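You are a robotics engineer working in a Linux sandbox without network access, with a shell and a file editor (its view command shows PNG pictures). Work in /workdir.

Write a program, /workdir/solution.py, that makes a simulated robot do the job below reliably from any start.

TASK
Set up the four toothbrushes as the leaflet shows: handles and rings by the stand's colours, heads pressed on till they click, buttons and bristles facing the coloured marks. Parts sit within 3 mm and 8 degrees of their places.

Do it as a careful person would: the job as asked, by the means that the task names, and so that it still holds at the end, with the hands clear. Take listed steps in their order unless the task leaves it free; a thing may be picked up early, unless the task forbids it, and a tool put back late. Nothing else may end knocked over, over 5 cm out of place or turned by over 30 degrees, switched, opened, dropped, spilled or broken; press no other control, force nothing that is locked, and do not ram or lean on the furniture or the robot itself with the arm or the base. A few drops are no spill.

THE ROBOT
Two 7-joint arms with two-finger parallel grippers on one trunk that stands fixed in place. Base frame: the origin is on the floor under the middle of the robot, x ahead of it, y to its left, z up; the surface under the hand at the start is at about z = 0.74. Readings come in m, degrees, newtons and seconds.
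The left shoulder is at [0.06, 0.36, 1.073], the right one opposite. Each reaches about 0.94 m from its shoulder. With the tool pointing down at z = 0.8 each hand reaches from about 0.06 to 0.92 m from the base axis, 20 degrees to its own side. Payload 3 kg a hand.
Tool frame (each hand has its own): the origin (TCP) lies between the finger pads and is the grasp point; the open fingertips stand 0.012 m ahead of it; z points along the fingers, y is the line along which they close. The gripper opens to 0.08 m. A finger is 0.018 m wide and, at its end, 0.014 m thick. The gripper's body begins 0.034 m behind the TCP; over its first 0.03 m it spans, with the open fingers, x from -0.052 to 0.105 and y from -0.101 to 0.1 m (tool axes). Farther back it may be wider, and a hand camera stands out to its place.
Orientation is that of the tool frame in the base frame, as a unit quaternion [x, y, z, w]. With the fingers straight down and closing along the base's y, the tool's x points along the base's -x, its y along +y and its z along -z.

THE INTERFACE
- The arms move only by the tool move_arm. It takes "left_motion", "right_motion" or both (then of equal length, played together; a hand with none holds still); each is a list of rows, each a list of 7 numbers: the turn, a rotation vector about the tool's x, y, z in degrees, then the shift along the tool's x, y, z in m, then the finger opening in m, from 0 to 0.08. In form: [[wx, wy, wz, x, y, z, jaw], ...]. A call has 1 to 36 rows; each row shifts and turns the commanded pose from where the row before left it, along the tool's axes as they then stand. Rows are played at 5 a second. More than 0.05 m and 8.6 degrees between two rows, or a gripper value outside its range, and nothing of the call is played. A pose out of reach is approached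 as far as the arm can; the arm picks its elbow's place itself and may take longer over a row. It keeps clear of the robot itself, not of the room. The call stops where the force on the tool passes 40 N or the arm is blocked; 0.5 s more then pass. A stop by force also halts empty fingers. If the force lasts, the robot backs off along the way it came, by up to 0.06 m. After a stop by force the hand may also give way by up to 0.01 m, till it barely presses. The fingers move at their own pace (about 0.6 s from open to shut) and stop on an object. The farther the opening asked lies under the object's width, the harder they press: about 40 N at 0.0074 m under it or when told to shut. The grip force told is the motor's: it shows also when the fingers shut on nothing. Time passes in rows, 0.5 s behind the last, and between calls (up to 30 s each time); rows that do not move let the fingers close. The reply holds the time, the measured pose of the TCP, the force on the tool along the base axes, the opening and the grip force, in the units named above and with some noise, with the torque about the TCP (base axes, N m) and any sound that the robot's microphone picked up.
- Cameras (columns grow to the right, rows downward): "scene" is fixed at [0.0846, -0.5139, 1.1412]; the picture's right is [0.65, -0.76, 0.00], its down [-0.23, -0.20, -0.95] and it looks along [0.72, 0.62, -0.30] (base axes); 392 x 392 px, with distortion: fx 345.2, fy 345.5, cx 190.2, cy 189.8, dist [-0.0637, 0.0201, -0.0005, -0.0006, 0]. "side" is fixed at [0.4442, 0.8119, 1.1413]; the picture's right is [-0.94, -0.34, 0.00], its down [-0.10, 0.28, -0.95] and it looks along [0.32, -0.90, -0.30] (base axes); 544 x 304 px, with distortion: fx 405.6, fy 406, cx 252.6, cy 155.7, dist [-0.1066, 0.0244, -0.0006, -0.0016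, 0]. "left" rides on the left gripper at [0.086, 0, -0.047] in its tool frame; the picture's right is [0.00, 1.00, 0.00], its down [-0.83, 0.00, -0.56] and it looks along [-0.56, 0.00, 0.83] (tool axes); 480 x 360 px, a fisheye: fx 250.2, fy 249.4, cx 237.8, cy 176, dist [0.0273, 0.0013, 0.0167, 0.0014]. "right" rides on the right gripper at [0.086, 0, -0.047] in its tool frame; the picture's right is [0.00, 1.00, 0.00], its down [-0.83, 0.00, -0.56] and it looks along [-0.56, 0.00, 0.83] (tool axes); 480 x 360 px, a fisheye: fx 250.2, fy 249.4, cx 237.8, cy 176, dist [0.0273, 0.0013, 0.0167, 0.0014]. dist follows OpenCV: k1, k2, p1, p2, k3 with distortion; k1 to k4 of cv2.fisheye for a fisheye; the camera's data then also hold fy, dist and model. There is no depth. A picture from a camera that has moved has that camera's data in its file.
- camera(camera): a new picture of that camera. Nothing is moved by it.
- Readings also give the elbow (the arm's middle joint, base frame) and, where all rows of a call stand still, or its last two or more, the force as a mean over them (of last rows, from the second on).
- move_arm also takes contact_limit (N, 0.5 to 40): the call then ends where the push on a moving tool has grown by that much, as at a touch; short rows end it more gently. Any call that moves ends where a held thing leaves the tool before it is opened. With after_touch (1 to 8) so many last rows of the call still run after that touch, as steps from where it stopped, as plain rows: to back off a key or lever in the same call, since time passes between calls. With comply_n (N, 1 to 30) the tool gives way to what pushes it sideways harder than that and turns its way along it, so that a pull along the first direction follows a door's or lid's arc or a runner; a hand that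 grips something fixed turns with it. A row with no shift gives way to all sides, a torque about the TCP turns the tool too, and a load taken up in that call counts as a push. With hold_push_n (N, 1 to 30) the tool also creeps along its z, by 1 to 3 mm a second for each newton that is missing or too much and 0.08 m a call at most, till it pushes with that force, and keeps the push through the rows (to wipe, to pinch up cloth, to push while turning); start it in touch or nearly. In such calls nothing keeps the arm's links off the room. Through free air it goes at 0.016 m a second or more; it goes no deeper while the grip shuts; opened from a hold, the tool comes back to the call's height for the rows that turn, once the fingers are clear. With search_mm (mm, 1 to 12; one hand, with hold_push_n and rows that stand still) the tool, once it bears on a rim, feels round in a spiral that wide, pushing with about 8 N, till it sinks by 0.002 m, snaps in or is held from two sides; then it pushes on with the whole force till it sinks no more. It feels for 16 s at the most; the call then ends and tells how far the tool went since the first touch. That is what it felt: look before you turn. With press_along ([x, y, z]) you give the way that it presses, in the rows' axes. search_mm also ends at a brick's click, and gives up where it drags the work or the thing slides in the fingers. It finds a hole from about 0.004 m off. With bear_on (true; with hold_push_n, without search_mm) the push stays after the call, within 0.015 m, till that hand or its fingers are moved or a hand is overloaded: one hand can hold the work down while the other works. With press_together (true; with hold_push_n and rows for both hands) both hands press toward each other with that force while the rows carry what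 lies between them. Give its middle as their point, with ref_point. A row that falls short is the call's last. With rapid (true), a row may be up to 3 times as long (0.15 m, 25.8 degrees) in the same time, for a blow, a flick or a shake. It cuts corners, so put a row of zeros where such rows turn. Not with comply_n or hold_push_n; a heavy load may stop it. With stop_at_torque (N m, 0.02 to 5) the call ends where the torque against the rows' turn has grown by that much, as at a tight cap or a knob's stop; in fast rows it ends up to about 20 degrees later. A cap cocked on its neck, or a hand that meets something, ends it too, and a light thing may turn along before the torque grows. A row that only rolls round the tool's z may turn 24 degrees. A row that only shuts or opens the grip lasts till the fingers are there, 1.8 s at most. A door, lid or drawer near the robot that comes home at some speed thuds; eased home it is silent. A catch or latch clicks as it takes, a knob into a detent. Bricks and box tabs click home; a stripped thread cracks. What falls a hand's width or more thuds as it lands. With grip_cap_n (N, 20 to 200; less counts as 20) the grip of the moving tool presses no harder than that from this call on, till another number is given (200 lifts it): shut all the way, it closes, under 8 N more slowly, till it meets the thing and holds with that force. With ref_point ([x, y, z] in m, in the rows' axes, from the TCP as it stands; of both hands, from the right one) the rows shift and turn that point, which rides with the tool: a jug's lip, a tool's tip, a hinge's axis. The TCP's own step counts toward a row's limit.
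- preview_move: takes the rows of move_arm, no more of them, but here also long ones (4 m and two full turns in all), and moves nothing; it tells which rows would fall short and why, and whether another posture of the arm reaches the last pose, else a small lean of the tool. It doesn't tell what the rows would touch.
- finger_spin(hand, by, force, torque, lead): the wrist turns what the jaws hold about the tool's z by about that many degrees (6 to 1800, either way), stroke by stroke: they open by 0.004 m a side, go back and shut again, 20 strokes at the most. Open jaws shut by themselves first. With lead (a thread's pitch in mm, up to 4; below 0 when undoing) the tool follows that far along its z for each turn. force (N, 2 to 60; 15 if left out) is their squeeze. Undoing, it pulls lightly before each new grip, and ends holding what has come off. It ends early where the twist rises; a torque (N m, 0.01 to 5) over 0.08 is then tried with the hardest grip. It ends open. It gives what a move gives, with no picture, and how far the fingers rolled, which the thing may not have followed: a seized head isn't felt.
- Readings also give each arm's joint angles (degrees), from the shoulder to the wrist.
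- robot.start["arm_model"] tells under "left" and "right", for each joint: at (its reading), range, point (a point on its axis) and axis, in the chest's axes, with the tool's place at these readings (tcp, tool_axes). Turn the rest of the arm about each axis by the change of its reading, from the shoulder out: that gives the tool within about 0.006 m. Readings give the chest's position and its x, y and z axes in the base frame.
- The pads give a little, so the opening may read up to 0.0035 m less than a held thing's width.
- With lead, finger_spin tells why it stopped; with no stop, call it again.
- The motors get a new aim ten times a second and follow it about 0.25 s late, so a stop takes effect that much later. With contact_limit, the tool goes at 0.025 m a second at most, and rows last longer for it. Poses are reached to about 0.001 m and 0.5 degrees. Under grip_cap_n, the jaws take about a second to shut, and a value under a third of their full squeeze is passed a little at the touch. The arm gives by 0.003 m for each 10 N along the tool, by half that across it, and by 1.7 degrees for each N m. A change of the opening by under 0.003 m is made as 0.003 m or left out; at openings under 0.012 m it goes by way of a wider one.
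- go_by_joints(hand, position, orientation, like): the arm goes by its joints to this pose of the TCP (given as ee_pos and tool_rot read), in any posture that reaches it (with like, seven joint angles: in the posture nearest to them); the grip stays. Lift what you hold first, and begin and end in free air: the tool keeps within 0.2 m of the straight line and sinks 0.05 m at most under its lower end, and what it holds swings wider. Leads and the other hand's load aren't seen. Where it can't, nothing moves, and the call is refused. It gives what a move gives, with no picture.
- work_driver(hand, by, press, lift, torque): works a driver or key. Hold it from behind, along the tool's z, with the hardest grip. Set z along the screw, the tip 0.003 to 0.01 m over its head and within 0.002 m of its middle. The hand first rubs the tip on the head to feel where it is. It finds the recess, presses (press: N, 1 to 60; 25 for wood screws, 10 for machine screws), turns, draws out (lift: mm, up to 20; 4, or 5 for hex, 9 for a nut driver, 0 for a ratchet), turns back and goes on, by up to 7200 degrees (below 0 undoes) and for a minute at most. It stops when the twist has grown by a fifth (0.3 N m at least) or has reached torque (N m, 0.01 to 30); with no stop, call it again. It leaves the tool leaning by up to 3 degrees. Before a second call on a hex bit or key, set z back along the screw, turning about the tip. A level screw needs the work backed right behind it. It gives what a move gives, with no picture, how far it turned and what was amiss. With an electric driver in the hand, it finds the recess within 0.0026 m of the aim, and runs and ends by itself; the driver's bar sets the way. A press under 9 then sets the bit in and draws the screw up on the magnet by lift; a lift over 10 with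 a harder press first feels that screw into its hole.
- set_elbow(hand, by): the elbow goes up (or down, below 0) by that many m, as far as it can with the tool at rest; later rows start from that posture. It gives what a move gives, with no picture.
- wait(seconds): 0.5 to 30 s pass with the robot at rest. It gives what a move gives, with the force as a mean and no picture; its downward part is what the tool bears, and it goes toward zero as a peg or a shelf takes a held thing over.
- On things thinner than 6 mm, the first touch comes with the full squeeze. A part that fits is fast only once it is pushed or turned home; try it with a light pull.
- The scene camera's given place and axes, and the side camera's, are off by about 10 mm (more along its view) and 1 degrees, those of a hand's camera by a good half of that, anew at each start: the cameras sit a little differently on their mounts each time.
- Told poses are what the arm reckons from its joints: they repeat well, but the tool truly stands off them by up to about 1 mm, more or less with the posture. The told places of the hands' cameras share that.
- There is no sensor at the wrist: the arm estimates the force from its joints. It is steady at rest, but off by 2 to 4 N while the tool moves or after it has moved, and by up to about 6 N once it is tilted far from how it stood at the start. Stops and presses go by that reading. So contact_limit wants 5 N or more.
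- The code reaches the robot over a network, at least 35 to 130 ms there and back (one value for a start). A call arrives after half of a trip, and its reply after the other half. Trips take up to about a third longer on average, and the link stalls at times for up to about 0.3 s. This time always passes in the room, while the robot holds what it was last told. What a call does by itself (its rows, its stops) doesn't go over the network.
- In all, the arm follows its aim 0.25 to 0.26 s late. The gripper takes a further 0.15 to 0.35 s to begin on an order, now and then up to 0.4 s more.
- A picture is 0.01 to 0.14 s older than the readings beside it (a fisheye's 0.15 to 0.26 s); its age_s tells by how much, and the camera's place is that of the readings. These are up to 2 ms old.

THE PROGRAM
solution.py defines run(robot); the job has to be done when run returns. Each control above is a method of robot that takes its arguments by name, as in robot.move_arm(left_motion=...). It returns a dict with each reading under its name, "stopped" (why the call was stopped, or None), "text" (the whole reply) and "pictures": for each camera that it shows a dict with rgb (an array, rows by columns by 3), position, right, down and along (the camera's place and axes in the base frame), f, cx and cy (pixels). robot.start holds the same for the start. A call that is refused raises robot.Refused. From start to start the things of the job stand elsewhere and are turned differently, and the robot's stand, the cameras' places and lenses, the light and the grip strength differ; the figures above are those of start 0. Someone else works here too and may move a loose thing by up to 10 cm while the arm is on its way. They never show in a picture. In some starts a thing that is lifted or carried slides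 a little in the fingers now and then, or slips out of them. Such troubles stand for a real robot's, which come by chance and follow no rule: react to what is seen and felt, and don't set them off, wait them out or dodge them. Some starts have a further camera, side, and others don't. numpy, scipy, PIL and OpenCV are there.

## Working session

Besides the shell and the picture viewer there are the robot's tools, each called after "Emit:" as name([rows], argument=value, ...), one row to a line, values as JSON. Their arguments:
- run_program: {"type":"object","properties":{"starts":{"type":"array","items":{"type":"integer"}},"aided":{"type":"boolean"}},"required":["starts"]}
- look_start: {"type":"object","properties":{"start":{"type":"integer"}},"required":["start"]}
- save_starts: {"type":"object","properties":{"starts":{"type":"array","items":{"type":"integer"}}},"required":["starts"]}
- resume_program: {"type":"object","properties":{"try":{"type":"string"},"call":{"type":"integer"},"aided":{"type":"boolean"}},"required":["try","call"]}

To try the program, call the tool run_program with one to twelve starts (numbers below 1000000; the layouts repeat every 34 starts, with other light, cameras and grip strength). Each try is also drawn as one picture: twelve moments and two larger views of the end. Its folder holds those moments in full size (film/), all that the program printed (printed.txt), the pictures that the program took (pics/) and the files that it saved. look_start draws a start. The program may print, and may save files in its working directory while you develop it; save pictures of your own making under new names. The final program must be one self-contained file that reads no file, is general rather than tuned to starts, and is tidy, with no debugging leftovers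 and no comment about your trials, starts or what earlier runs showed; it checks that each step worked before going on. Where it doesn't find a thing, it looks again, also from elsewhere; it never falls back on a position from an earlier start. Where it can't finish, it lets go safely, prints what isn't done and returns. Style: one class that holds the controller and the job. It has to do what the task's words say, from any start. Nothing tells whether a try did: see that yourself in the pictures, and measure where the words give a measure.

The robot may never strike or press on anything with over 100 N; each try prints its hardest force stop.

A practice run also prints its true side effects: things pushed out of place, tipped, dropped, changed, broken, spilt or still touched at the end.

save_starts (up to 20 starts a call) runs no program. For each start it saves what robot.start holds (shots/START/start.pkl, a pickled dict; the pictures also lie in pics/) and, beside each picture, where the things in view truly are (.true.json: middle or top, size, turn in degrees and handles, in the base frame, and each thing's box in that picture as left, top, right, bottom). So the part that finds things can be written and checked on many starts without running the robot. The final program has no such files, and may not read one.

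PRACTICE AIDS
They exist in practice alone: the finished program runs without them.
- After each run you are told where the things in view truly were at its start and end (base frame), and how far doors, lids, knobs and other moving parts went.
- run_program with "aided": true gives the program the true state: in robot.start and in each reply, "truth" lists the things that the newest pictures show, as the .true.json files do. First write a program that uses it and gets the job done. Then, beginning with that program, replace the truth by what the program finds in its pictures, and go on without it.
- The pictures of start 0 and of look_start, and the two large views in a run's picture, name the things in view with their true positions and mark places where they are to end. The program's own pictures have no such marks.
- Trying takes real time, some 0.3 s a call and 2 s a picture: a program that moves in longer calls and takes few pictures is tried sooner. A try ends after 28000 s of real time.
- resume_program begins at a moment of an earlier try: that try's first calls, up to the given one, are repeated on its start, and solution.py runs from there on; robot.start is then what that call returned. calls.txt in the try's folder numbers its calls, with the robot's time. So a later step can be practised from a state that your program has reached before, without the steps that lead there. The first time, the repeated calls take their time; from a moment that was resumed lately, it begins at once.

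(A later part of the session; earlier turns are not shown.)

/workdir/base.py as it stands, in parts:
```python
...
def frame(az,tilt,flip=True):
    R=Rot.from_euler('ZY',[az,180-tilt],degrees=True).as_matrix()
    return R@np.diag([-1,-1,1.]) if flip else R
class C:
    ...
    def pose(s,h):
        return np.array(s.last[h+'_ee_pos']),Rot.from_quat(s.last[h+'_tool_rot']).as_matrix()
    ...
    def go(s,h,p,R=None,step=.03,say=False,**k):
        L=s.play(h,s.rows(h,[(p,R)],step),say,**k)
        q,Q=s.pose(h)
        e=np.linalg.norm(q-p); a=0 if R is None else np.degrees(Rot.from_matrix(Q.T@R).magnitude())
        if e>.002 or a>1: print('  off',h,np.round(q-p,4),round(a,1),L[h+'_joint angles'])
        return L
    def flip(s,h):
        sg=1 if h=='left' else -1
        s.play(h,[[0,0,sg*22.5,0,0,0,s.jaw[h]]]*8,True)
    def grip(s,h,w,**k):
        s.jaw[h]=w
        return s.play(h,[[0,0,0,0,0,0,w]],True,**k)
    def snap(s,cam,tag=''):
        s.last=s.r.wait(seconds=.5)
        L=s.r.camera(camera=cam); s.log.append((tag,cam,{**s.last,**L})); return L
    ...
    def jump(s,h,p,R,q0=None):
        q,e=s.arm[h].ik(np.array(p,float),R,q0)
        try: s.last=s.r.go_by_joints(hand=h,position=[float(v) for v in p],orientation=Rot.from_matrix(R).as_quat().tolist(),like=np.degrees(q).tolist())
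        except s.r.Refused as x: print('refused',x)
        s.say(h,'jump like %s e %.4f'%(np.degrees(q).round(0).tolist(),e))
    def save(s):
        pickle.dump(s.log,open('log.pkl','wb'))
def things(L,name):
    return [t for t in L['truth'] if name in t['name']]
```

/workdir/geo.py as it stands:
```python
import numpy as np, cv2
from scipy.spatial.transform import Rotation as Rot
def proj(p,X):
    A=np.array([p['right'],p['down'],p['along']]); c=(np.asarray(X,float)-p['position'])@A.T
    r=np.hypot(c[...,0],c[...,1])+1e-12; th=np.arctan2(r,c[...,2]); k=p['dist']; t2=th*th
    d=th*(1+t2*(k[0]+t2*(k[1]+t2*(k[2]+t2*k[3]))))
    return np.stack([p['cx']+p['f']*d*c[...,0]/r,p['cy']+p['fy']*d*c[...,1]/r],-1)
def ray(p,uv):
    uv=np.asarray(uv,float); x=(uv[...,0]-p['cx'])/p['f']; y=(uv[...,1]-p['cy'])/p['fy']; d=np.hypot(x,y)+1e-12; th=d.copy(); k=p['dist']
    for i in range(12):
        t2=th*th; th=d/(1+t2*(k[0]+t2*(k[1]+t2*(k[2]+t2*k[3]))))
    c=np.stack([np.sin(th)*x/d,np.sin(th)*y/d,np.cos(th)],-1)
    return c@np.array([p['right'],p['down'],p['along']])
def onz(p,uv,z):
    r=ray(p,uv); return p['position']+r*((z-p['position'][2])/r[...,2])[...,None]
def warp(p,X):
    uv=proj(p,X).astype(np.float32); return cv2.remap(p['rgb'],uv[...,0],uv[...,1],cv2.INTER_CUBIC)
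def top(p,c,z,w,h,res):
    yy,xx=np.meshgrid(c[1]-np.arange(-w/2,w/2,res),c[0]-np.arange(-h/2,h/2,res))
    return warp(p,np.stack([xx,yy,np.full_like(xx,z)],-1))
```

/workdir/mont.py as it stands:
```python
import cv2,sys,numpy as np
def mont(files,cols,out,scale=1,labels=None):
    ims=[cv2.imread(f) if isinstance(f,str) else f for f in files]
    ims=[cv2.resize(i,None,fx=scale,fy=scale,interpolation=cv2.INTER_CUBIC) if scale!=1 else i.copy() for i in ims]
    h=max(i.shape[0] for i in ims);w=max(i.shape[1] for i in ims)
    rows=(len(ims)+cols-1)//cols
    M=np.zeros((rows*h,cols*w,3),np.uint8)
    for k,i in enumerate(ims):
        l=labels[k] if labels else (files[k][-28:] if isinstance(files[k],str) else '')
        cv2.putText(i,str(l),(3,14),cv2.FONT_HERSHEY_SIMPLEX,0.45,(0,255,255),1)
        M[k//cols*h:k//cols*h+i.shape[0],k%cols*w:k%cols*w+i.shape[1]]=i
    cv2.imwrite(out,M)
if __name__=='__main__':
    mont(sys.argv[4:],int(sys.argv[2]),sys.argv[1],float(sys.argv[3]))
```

```bash
cd /workdir; cat runs/007_start0/printed.txt | cut -c1-700; python3 - <<'E'
import pickle,glob,numpy as np
from scipy.spatial.transform import Rotation as Ro
from mont import mont
L=pickle.load(open('runs/007_start0/log.pkl','rb'))
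I=[l['pictures'][c]['rgb'][...,::-1] for t,c,l in L]
mont(I[:6],3,'v/a.png',1.3,labels=range(9))
for t,c,l in pickle.load(open('runs/004_start0/log.pkl','rb'))[::3]:
    Rm=Ro.from_quat(l[c+'_tool_rot']).as_matrix();p=l['pictures'][c]
    print(c,np.round(Rm.T@(p['position']-l[c+'_ee_pos']),4),np.round(Rm.T@p['along'],3))
E
```

```text
jump like [28.0, -3.0, -2.0, 110.0, -0.0, 73.0, -154.0] e 0.0000 l 8.1 [0.5501, 0.1194, 1.1503] F [0.2, 1.5, 1.5] w 0.08 0.1 q [26, -3, 0, 110, 0, 73, -154] 
{'stopped': None, 'time_s': 8.1}
[]
jump like [15.0, -17.0, -3.0, 123.0, 58.0, 71.0, -97.0] e 0.0000 r 11.3 [0.5202, -0.1205, 1.2497] F [-1.2, 0.2, -0.9] w 0.08 0.0 q [15, -17, -4, 122, 58, 71, -97] 
jump like [31.0, -3.0, -5.0, 110.0, -0.0, 73.0, -64.0] e 0.0000 l 15.2 [0.5496, 0.1205, 1.1499] F [0.3, 0.6, 0.9] w 0.08 0.1 q [24, -3, 2, 110, 0, 73, -64] 
 l 17.9 [0.5496, 0.1205, 1.1499] F [0.3, 0.6, 0.9] w 0.0205 0.0 q [24, -3, 2, 110, 0, 73, -64] 
jump like [31.0, -3.0, -5.0, 110.0, -0.0, 73.0, -64.0] e 0.0000 l 20.0 [0.5496, 0.1205, 1.1499] F [0.3, 0.6, 0.9] w 0.0205 0.0 q [24, -3, 2, 110, 0, 73, -64] 
jump like [44.0, -3.0, -18.0, 110.0, -1.0, 73.0, -205.0] e 0.1997 l 25.1 [0.5503, 0.12, 1.1493] F [0.5, 0.5, 0.6] w 0.0205 0.0 q [134, -67, -68, 105, -61, 104, -203] 
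jump like [9.0, -20.0, 16.0, 139.0, -18.0, 29.0, -142.0] e 0.0000 l 30.5 [0.55, 0.15, 1.1499] F [0.0, 0.8, -0.3] w 0.0205 0.1 q [10, -19, 14, 138, -18, 30, -142] 
jump like [-3.0, -2.0, 4.0, 146.0, -35.0, 1.0, -144.0] e 0.0000 r 34.5 [0.6, -0.3002, 1.0004] F [-1.0, -3.4, -0.4] w 0.08 0.1 q [1, -2, 0, 146, -36, 1, -143] 
 r 35.9 [0.6, -0.3001, 1.0003] F [-1.1, -3.3, -0.9] w 0.0 30.9 q [1, -2, 0, 146, -36, 1, -144] 
{'stopped': None, 'every row is in reach': ''}
['every row is in reach']
{'stopped': None, 'right hand would fall short': 'row 2 (row 2: the arm is stretched; short by 0.135 m and 0.0 degrees; no clear posture reaches the last pose from here)'}
['right hand would fall short: row 2 (row 2: the arm is stretched; short by 0.135 m and 0.0 degrees; no clear posture reaches the last pose from here)']
{'stopped': None, 'every row is in reach': ''}
['every row is in reach']
 r 39.6 [0.6209, -0.3972, 0.7802] F [-3.0, -1.4, -1.3] w 0.0 31.0 q [-37, 39, 27, 118, -148, 9, -54] 
  off right [0.0009 0.0028 0.0002] 0.3 [-37.3, 38.7, 26.8, 118.0, -148.3, 8.6, -53.7]
 r 41.5 [0.6199, -0.4004, 0.7552] F [-2.7, -2.2, 0.9] w 0.0 31.0 q [-38, 42, 27, 117, -151, 11, -53] ["stopped in row 2 (right hand): the force on the tool changed by as much as was asked; the commanded pose now lies on the row's line, as far along as t"]
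  off right [-0.0001 -0.0004  0.0152] 0.2 [-38.1, 42.5, 27.2, 116.8, -150.6, 10.7, -53.2]
{'stopped': "stopped in row 2 (right hand): the force on the tool changed by as much as was asked; the commanded pose now lies on the row's line, as far along as the tool got", 'time_s': 41.5, "right joints allow a turn about the tool's z of": [240.0, -170.0], 'stopped in row 2 (right hand)': "the force on the tool changed by as much as was asked; the commanded pose now lies on the row's line, as far along as the tool got"}
["right joints allow a turn about the tool's z of: [240.0, -170.0]", "stopped in row 2 (right hand): the force on the tool changed by as much as was asked; the commanded pose now lies on the row's line, as far along as the tool got"]
 r 42.6 [0.62, -0.4002, 0.7552] F [-1.1, -1.4, -1.3] w 0.0 30.4 q [-38, 42, 27, 117, -151, 11, -53] 
 r 43.4 [0.6196, -0.4003, 0.775] F [-1.0, -1.1, -3.0] w 0.0 30.8 q [-38, 39, 27, 118, -149, 9, -54] 
 r 44.1 [0.6202, -0.4003, 0.76] F [-1.0, 0.0, -1.3] w 0.0 30.8 q [-37, 42, 26, 117, -149, 10, -54] 
 r 46.7 [0.6199, -0.4004, 0.7554] F [-3.1, -1.9, 11.1] w 0.0 31.5 q [-37, 42, 27, 117, -150, 10, -54] 
{'stopped': None, 'time_s': 46.7, "right joints allow a turn about the tool's z of": [240.0, -170.0]}
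["right joints allow a turn about the tool's z of: [240.0, -170.0]"]
 r 47.8 [0.6199, -0.4004, 0.7554] F [-3.3, -1.8, 11.7] w 0.0 30.9 q [-38, 42, 27, 117, -150, 10, -54] 
 r 48.6 [0.6196, -0.4006, 0.7703] F [-1.2, -1.7, -3.5] w 0.0 31.0 q [-37, 40, 26, 118, -148, 9, -54] 
 r 50.7 [0.6195, -0.3987, 1.0011] F [-1.2, -1.7, -2.0] w 0.0 31.4 q [25, 14, -40, 115, -139, -24, -45] 
  off right [-0.2604  0.0004 -0.0013] 0.4 [1.7, 34.6, -10.7, 78.4, -163.5, -33.1, -16.5]
{'stopped': None, 'time_s': 52.4, 'right hand out of reach, approached as far as the arm can': 'row 5 (row 5: joint 5, 6 at its end (1 is at the shoulder); short by 0.027 m and 0.0 degrees)', "right joints allow a turn about the tool's z of": [140.0, -190.0]}
['right hand out of reach, approached as far as the arm can: row 5 (row 5: joint 5, 6 at its end (1 is at the shoulder); short by 0.027 m and 0.0 degrees)', "right joints allow a turn about the tool's z of: [140.0, -190.0]"]
 r 53.1 [0.7092, -0.399, 0.9976] F [-1.2, -2.9, -1.1] w 0.0 30.9 q [4, 28, -14, 89, -159, -29, -22] 
left [ 0.0854  0.0005 -0.0471] [-0.562  0.001  0.827]
left [ 0.0856  0.0005 -0.0476] [-0.561  0.002  0.828]
left [ 0.0854  0.0004 -0.0472] [-0.562  0.     0.827]
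left [ 0.0854  0.0006 -0.0472] [-0.562  0.001  0.827]
left [ 0.0854  0.0004 -0.0471] [-0.562 -0.     0.827]
right [ 0.0855  0.0003 -0.0479] [-0.563  0.     0.826]
right [ 0.0856 -0.0001 -0.0484] [-0.562  0.001  0.827]
right [ 0.0857  0.0005 -0.0481] [-0.563  0.001  0.827]
right [ 0.0855  0.0005 -0.0479] [-0.563  0.     0.827]
```

View /workdir/v/a.png

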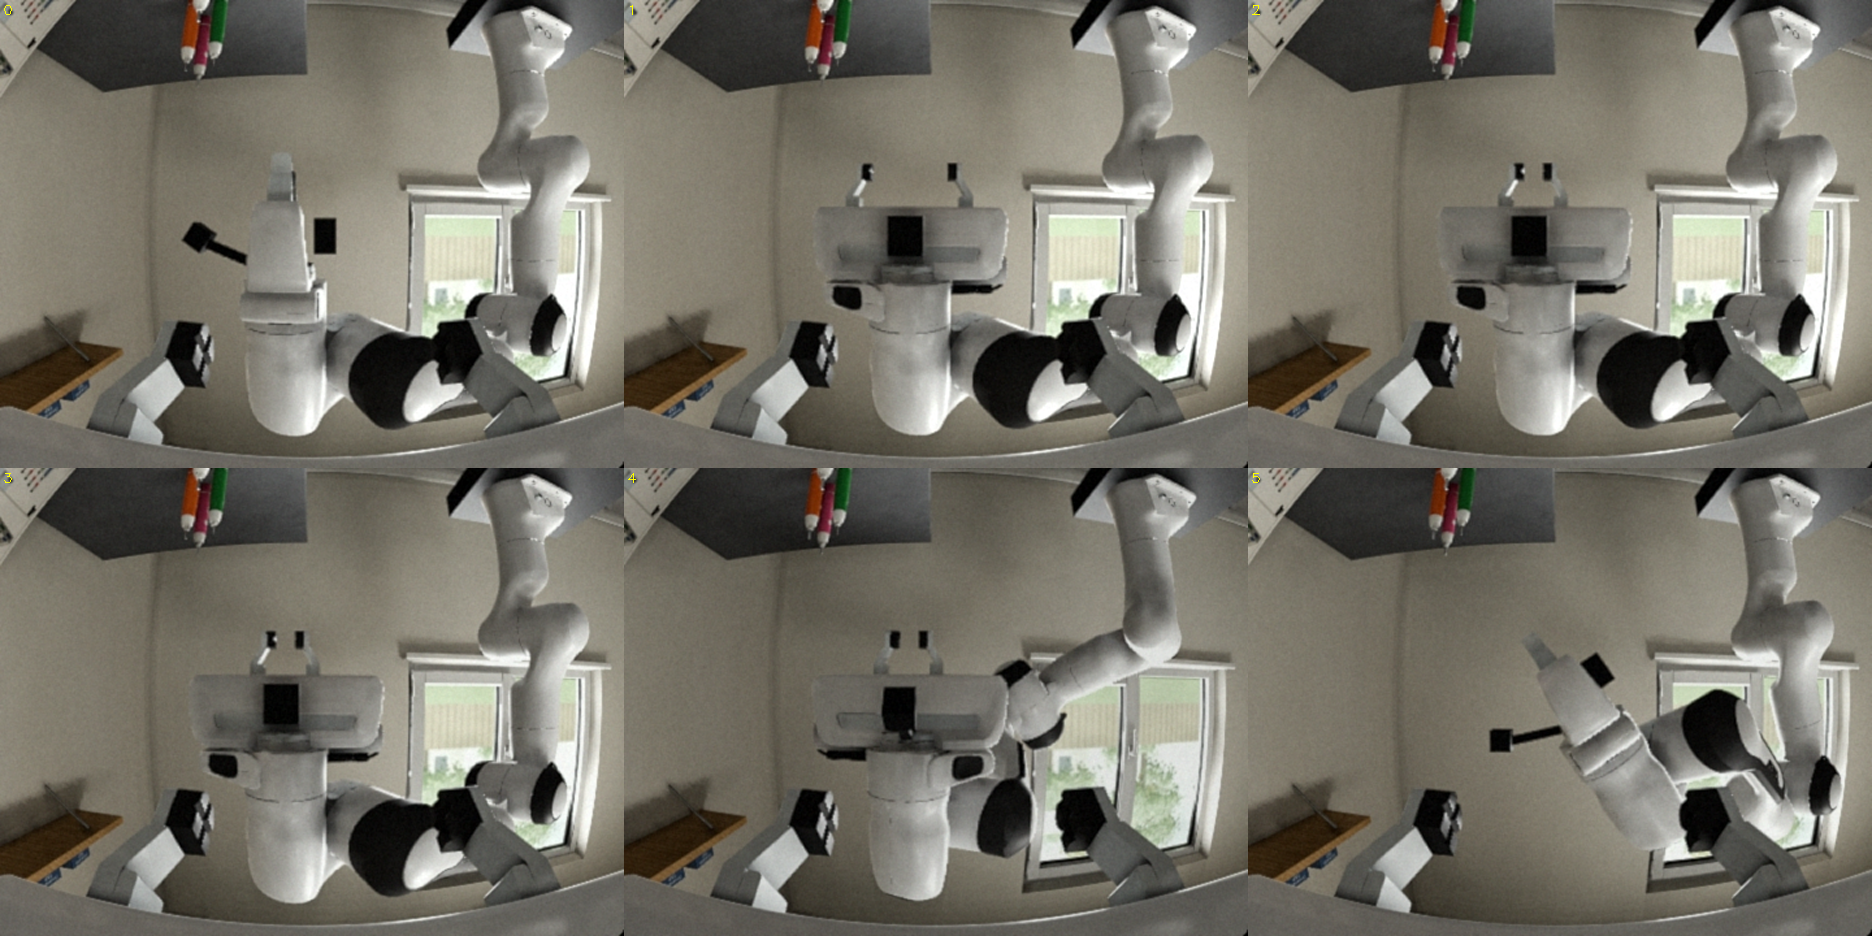

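```bash
cd /workdir; cat > t_cal.py <<'E'
import pickle,cv2,numpy as np
from types import SimpleNamespace as NS
from scipy.spatial.transform import Rotation as Rot
from scipy.optimize import least_squares
from geo import *
CAMR=np.array([[0,1,0],[-.827,0,-.562],[-.562,0,.827]]); CAMR/=np.linalg.norm(CAMR,axis=1)[:,None]
def mkview(l,c):
    p=dict(l['pictures'][c]); A=np.array([p['right'],p['down'],p['along']]); U,_,Vt=np.linalg.svd(A); A=U@Vt
    R=A.T@CAMR; p['A0']=A; p['p0']=np.array(l[c+'_ee_pos'])+R@[.086,0,-.047]; p['R']=R; p['tcp']=np.array(l[c+'_ee_pos']); p['w']=l[c+'_width']; p['hand']=c
    p['img']=cv2.GaussianBlur(p['rgb'].astype(np.float32),(0,0),.6); return p
def cam(p,m):
    q=dict(p); A=Rot.from_rotvec(m[:3]).as_matrix()@p['A0']; q['right'],q['down'],q['along']=A; q['position']=p['p0']+p['R']@m[3:]; return q
def find(p,X,T,reach):
    uv=proj(p,X); t=proj(p,X+1e-4*T)-uv; t/=np.linalg.norm(t,axis=1)[:,None]; n=np.c_[t[:,1],-t[:,0]]
    s=np.arange(-reach-1,reach+1.01,.5)
    P=(uv[:,None]+s[None,:,None]*n[:,None]).astype(np.float32)
    v=cv2.remap(p['img'],P[...,0],P[...,1],cv2.INTER_CUBIC)
    g=np.linalg.norm(v[:,2:]-v[:,:-2],axis=2); s=s[1:-1]
    k=np.argmax((g*np.exp(-.5*(s/reach)**2))[:,1:-1],1)+1; i=np.arange(len(k)); a,b,c=g[i,k-1],g[i,k],g[i,k+1]
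    d=s[k]+.5*np.clip(.5*(a-c)/np.minimum(a-2*b+c,-1e-6),-1,1)
    ok=(b>8)&(uv[:,0]>8)&(uv[:,0]<472)&(uv[:,1]>8)&(uv[:,1]<330)
    return uv+d[:,None]*n,n,ok
def stand(g):
    sp,mx,mw,md,L,D=g; X=[];T=[];K=[]
    for k in range(4):
        y=(k-1.5)*sp
        for s in(-1,1):
            for u in np.linspace(-.8,.8,9): X.append([mx+s*md/2,y+u*mw/2,0]);T.append([0,1,0]);K.append(0)
            for u in np.linspace(-.6,.6,4): X.append([mx+u*md/2,y+s*mw/2,0]);T.append([1,0,0]);K.append(0)
    for u in np.linspace(-.85,.85,30): X.append([D/2,u*L/2,0]);T.append([0,1,0]);K.append(1)
    for s in (-1,1):
        for u in np.linspace(-.55,.55,8): X.append([u*D/2,s*L/2,0]);T.append([1,0,0]);K.append(2+(s>0))
    return np.array(X),np.array(T,float),np.array(K)
def classes(p):
    r,g,b=np.moveaxis(p['img']+4,2,0); u=np.log(r/g); v=np.log(b/g)
    return {'blue':(v>.45)&(u<0),'green':(u<-.35)&(v<-.3),'pink':(u>.55)&(v>.1),'orange':(u>.6)&(v<-.5)}
if __name__=='__main__':
    L=pickle.load(open('runs/004_start0/log.pkl','rb'))
    V=[mkview(l,c) for t,c,l in L if t=='cal']+[mkview(L[i][2],L[i][1]) for i in (4,5,7)]
    L=pickle.load(open('runs/003_start0/log.pkl','rb'))
    g=np.array([.058,-.0227,.03,.015,.244,.076]); S=np.array([.778,.05,.77])
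    M={'left':np.zeros(6),'right':np.zeros(6)}
    # coarse: mark centroids
    obs=[]
    for p in V:
        C=classes(p)
        for k,c in enumerate(['orange','pink','green','blue']):
            X=S+[g[1],(k-1.5)*g[0],0]; uv=proj(cam(p,np.zeros(6)),X)
            n,lab,st,ce=cv2.connectedComponentsWithStats(C[c].astype(np.uint8)); ce=ce[1:][st[1:,4]>50]
            if len(ce):
                j=np.argmin(np.linalg.norm(ce-uv,axis=1))
                if np.linalg.norm(ce[j]-uv)<18: obs.append((p,X,ce[j]))
    r=least_squares(lambda x:np.r_[np.concatenate([proj(cam(p,x[:6] if p['hand']=='left' else x[6:]),X)-u for p,X,u in obs]),x/.01],np.zeros(12),loss='soft_l1')
    x=np.r_[r.x,g,np.zeros(3),np.zeros(6*len(V))]; print(r.x.round(4))
    for free in (0,1):
      for it in range(4):
        def cm(x,i): 
            p=V[i]; return cam(p,(x[:6] if p['hand']=='left' else x[6:12])+x[21+6*i:27+6*i])
        def pts(x):
            X,T,K=stand(x[12:18]); R=Rot.from_euler('z',x[20]).as_matrix(); return X@R.T+S+[x[18],x[19],0],T@R.T,K
        X,T,K=pts(x);E=[]
        for i in range(len(V)):
            p=cm(x,i); u,n,ok=find(p,X,T,3 if it<2 else 2); cp=p['position']-S
            ok&=(K==0)|((K==1)&(cp[0]<.038))|((K==2)&(cp[1]>-.122))|((K==3)&(cp[1]<.122)); E.append((u,n,ok))
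        def res(x):
            X,T,K=pts(x)
            return np.concatenate([(((proj(cm(x,i),X)-u)*n).sum(1))[ok]/.3 for i,(u,n,ok) in enumerate(E)]+[x[:12]/.01,x[18:21]/(.1 if free else 1e-6),x[21:]/np.tile([.001]*3+[.0004]*3,len(V))*3])
        r=least_squares(res,x,loss='cauchy',x_scale=.001,max_nfev=8); x=r.x
      print('free',free,'med res',np.median(np.abs(r.fun))*.3); print(' L',x[:6].round(4),'\n R',x[6:12].round(4),'\n g',x[12:18].round(5),x[18:21].round(5)); print((x[21:].reshape(-1,6)*1000).round(1))
      if not free: pickle.dump({'left':x[:6],'right':x[6:12]},open('m0.pkl','wb'))
E
python3 t_cal.py
```

```text
[ 0.0041 -0.0026 -0.0038 -0.0038 -0.0023  0.008   0.0009  0.0007 -0.0001
  0.0049 -0.0053 -0.01  ]
free 0 med res 0.09325549001312348
 L [-0.0029  0.003  -0.0032 -0.0052 -0.0009  0.0076] 
 R [-0.0001  0.0019 -0.0001  0.0048 -0.0044 -0.009 ] 
 g [ 0.05792 -0.02172  0.0296   0.01459  0.24285  0.0764 ] [ 0. -0.  0.]
[[  0.1  -0.2  -0.1  -0.    0.3   0. ]
 [ -0.    0.1   0.1   0.   -0.4  -0. ]
 [  0.   -0.    0.2   0.    0.   -0. ]
 [  0.1  -0.1  -0.1  -0.9   0.   -0.1]
 [ -0.1   0.    0.1   0.   -0.    0. ]
 [ -0.    0.1  -0.   -0.   -0.4  -0. ]
 [ -0.1  -0.1  -0.    0.1   0.1  -0. ]
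 [  0.2  -0.    0.   -0.1  -0.   -0. ]
 [ -0.2  -0.1   0.1   0.1   0.    0.1]
 [-10.1   0.2  -0.   -2.   -0.2   0. ]
 [ -4.9   0.2  -0.1  -0.   -0.8   0.6]]
free 1 med res 0.0912779805987144
 L [-0.0025  0.0025 -0.0035 -0.0052 -0.0006  0.0078] 
 R [ 0.0003  0.0003 -0.0007  0.0047 -0.0048 -0.0092] 
 g [ 0.05791 -0.0062   0.02959  0.01459  0.2432   0.10744] [-0.01573 -0.00028 -0.00066]
[[ 0.1 -0.2 -0.2 -0.   0.2 -0. ]
 [ 0.1  0.1  0.   0.  -0.5 -0.1]
 [-0.   0.   0.   0.1  0.  -0. ]
 [ 0.1 -0.1 -0.2 -0.6 -0.  -0.1]
 [-0.1 -0.1  0.   0.   0.   0.1]
 [-0.   0.1  0.   0.  -0.1  0. ]
 [-0.  -0.1 -0.1  0.   0.  -0. ]
 [ 0.2  0.   0.1 -0.1 -0.  -0.1]
 [-0.2  0.   0.   0.1 -0.   0.1]
 [-2.6  1.3  0.1 -0.  -0.   0. ]
 [-5.9  4.4  0.1 -0.1  0.   0.2]]
```

```bash
cd /workdir; cat > t2.py <<'E'
from t_cal import *
from mont import mont
M=pickle.load(open('m0.pkl','rb'))
g=np.array([.058,-.022,.0296,.0146,.2432,.076]); S=np.array([.778,.05,.77]); X,T,K=stand(g); X=X+S
L4=pickle.load(open('runs/004_start0/log.pkl','rb'));L3=pickle.load(open('runs/003_start0/log.pkl','rb'));L5=pickle.load(open('runs/005_start0/log.pkl','rb'))
ims=[]
for nm,L,idx in (('4',L4,(4,5,6,7,8,9,10,13,14,15,16,17,18)),('5',L5,(0,3,4,10))):
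  for i in idx:
    p=mkview(L[i][2],L[i][1]); x=np.zeros(3); m=M[p['hand']]
    for it in range(4):
        q=cam(p,m+np.r_[x,0,0,0]); u,n,ok=find(q,X,T,4 if it<2 else 2); cp=q['position']-S
        ok&=(K==0)|((K==1)&(cp[0]<.038))|((K==2)&(cp[1]>-.122))|((K==3)&(cp[1]<.122))
        r=least_squares(lambda x:(((proj(cam(p,m+np.r_[x,0,0,0]),X)-u)*n).sum(1))[ok]/.3,x,loss='cauchy',x_scale=.001); x=r.x
    print(nm,i,(x*1000).round(1),np.median(np.abs(r.fun)*.3).round(2),L[i][2]['pictures'][L[i][1]]['age_s'],p['tcp'])
def side(p,c,z0,z1,res=.0001,w=.04):
    d=np.array([*c,0])-p['position']; d[2]=0; d/=np.linalg.norm(d); e=np.array([d[1],-d[0],0])
    a,z=np.meshgrid(np.arange(-w/2,w/2,res),np.arange(z1,z0,-res))
    im=warp(p,np.array([*c,0])+a[...,None]*e+z[...,None]*[0,0,1])[...,::-1].copy()
    for k in range(0,im.shape[0],50): cv2.line(im,(0,k),(12 if k%100 else 25,k),(0,255,255))
    for k in range(0,im.shape[1],50): cv2.line(im,(k,0),(k,10),(0,255,255))
    return im
def cv(L,i): p=mkview(L[i][2],L[i][1]); return cam(p,M[p['hand']])
ims=[side(cv(L5,12),(.7857,.1363),.848,.928),side(cv(L4,18),(.7857,.1363),.848,.928),side(cv(L4,17),(.7857,.1363),.848,.928)]
p=L3[3][2]['pictures']['right']; A=np.array([p['right'],p['down'],p['along']]); R=A.T@CAMR
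q=cam(dict(p,A0=A,p0=p['position'],R=R),M['right'])
ims+=[side(q,(.7513,-.2852),.754,.834),side(cv(L5,7),(.7693,-.1867),.754,.834)]
mont(ims,5,'v/a.png',1,labels=range(9))
E
python3 t2.py
```

```text
4 4 [ 0.3 -0.6  0.2] 0.09 0.204 [0.6808 0.1639 0.9896]
4 5 [-1.4  0.8  0.4] 0.1 0.196 [0.6814 0.1644 0.9308]
4 6 [-4.5  3.2  0.1] 0.15 0.214 [0.6807 0.1636 0.878 ]
4 7 [-4.4  3.7  0.6] 0.13 0.196 [0.6807 0.1638 0.8779]
4 8 [-0.5  1.   0.5] 0.1 0.213 [0.6807 0.164  0.9303]
4 9 [-1.1 -0.5  0.3] 0.09 0.194 [0.7862 0.1368 0.9295]
4 10 [-1.6  0.6  0.4] 0.19 0.211 [0.7865 0.1371 0.8858]
4 13 [-1.4 -0.1  0.6] 0.21 0.209 [0.786  0.137  0.8861]
4 14 [ 1.  -1.5 -0.1] 0.11 0.206 [0.7855 0.1366 0.9856]
4 15 [0.4 0.1 0.5] 0.1 0.189 [ 0.7201 -0.0503  1.0303]
4 16 [ 0.9  1.5 -0.2] 0.1 0.185 [ 0.7197 -0.05    0.9499]
4 17 [0.4 0.3 0.1] 0.1 0.169 [7.605e-01 2.000e-04 1.000e+00]
4 18 [ 0.9  0.5 -0.1] 0.13 0.156 [ 0.7002 -0.1     0.9701]
5 0 [ 0.7 -0.3  0.7] 0.2 0.157 [0.7857 0.1376 0.9397]
5 3 [ 0.6 -0.5 -1.3] 0.23 0.159 [0.7862 0.1371 0.9115]
5 4 [ 0.7 -0.6 -0.6] 0.13 0.175 [0.7855 0.1368 0.98  ]
5 10 [1.4 0.4 0.4] 0.13 0.181 [0.7835 0.1378 1.0009]
```

View /workdir/v/a.png

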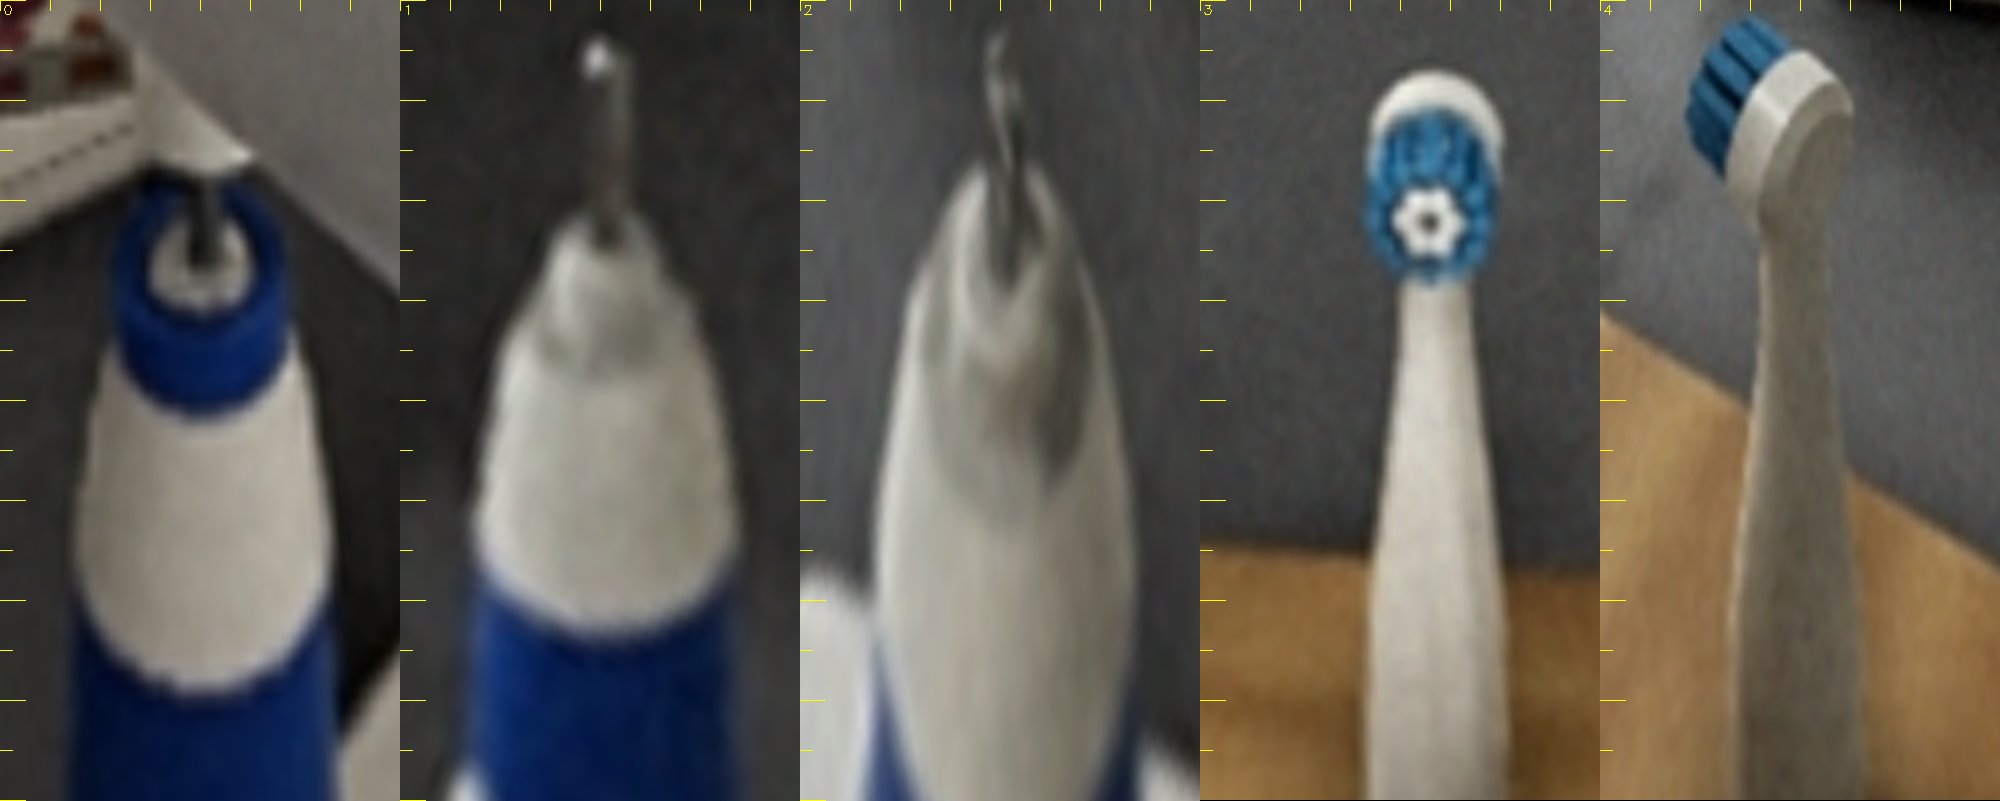

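```bash
cd /workdir; cat > e3.py <<'E'
def run(robot):
    c=C(robot); V=np.array
    S=V(things(robot.start,'stand')[0]['centre'])
    c.go('left',[.5,.4,1.15]);c.go('right',[.5,-.4,1.15])
    for h,s in(('left',1),('right',-1)):
        def look(d,a,t,f,off=(0,0)):
            R=frame(a,t,f); al=R@[-.562,0,.827]; cam=S+[off[0],off[1],.015]-al*d; p=cam-R@[.086,0,-.047]
            if p[2]<.97 and h=='left': cam=cam-al*((.97-p[2])/-al[2]); p=cam-R@[.086,0,-.047]
            c.jump(h,p,R); c.snap(h,'cal')
        look(.36,-20*s,0,False);look(.3,-50*s,0,False);look(.3,10*s,5,False);look(.45,-20*s,10,False)
        c.go(h,[.6,.2*s,1.15],frame(0,0,False));c.flip(h)
        look(.45,-20*s,45,True);look(.32,-20*s,35,True);look(.32,10*s,45,True);look(.32,-45*s,45,True);look(.33,-20*s,60,True);look(.3,-20*s,25,True,(-.06,0));look(.32,-20*s,40,True,(0,.1*s))
        if h=='right':
            look(.2,25,40,True,(0,-.03));look(.15,25,40,True,(0,-.04));look(.2,10,40,True,(-.05,-.07));c.go(h,c.pose(h)[0]+[0,0,.15])
        c.jump(h,[.55,.45*s,1.1],frame(0,20))
        for w in (.04,.017,0): c.grip(h,w);c.snap(h,'jaw')
    c.save()
E
cat base.py kin.py e3.py > solution.py
```

```text
(no output)
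```

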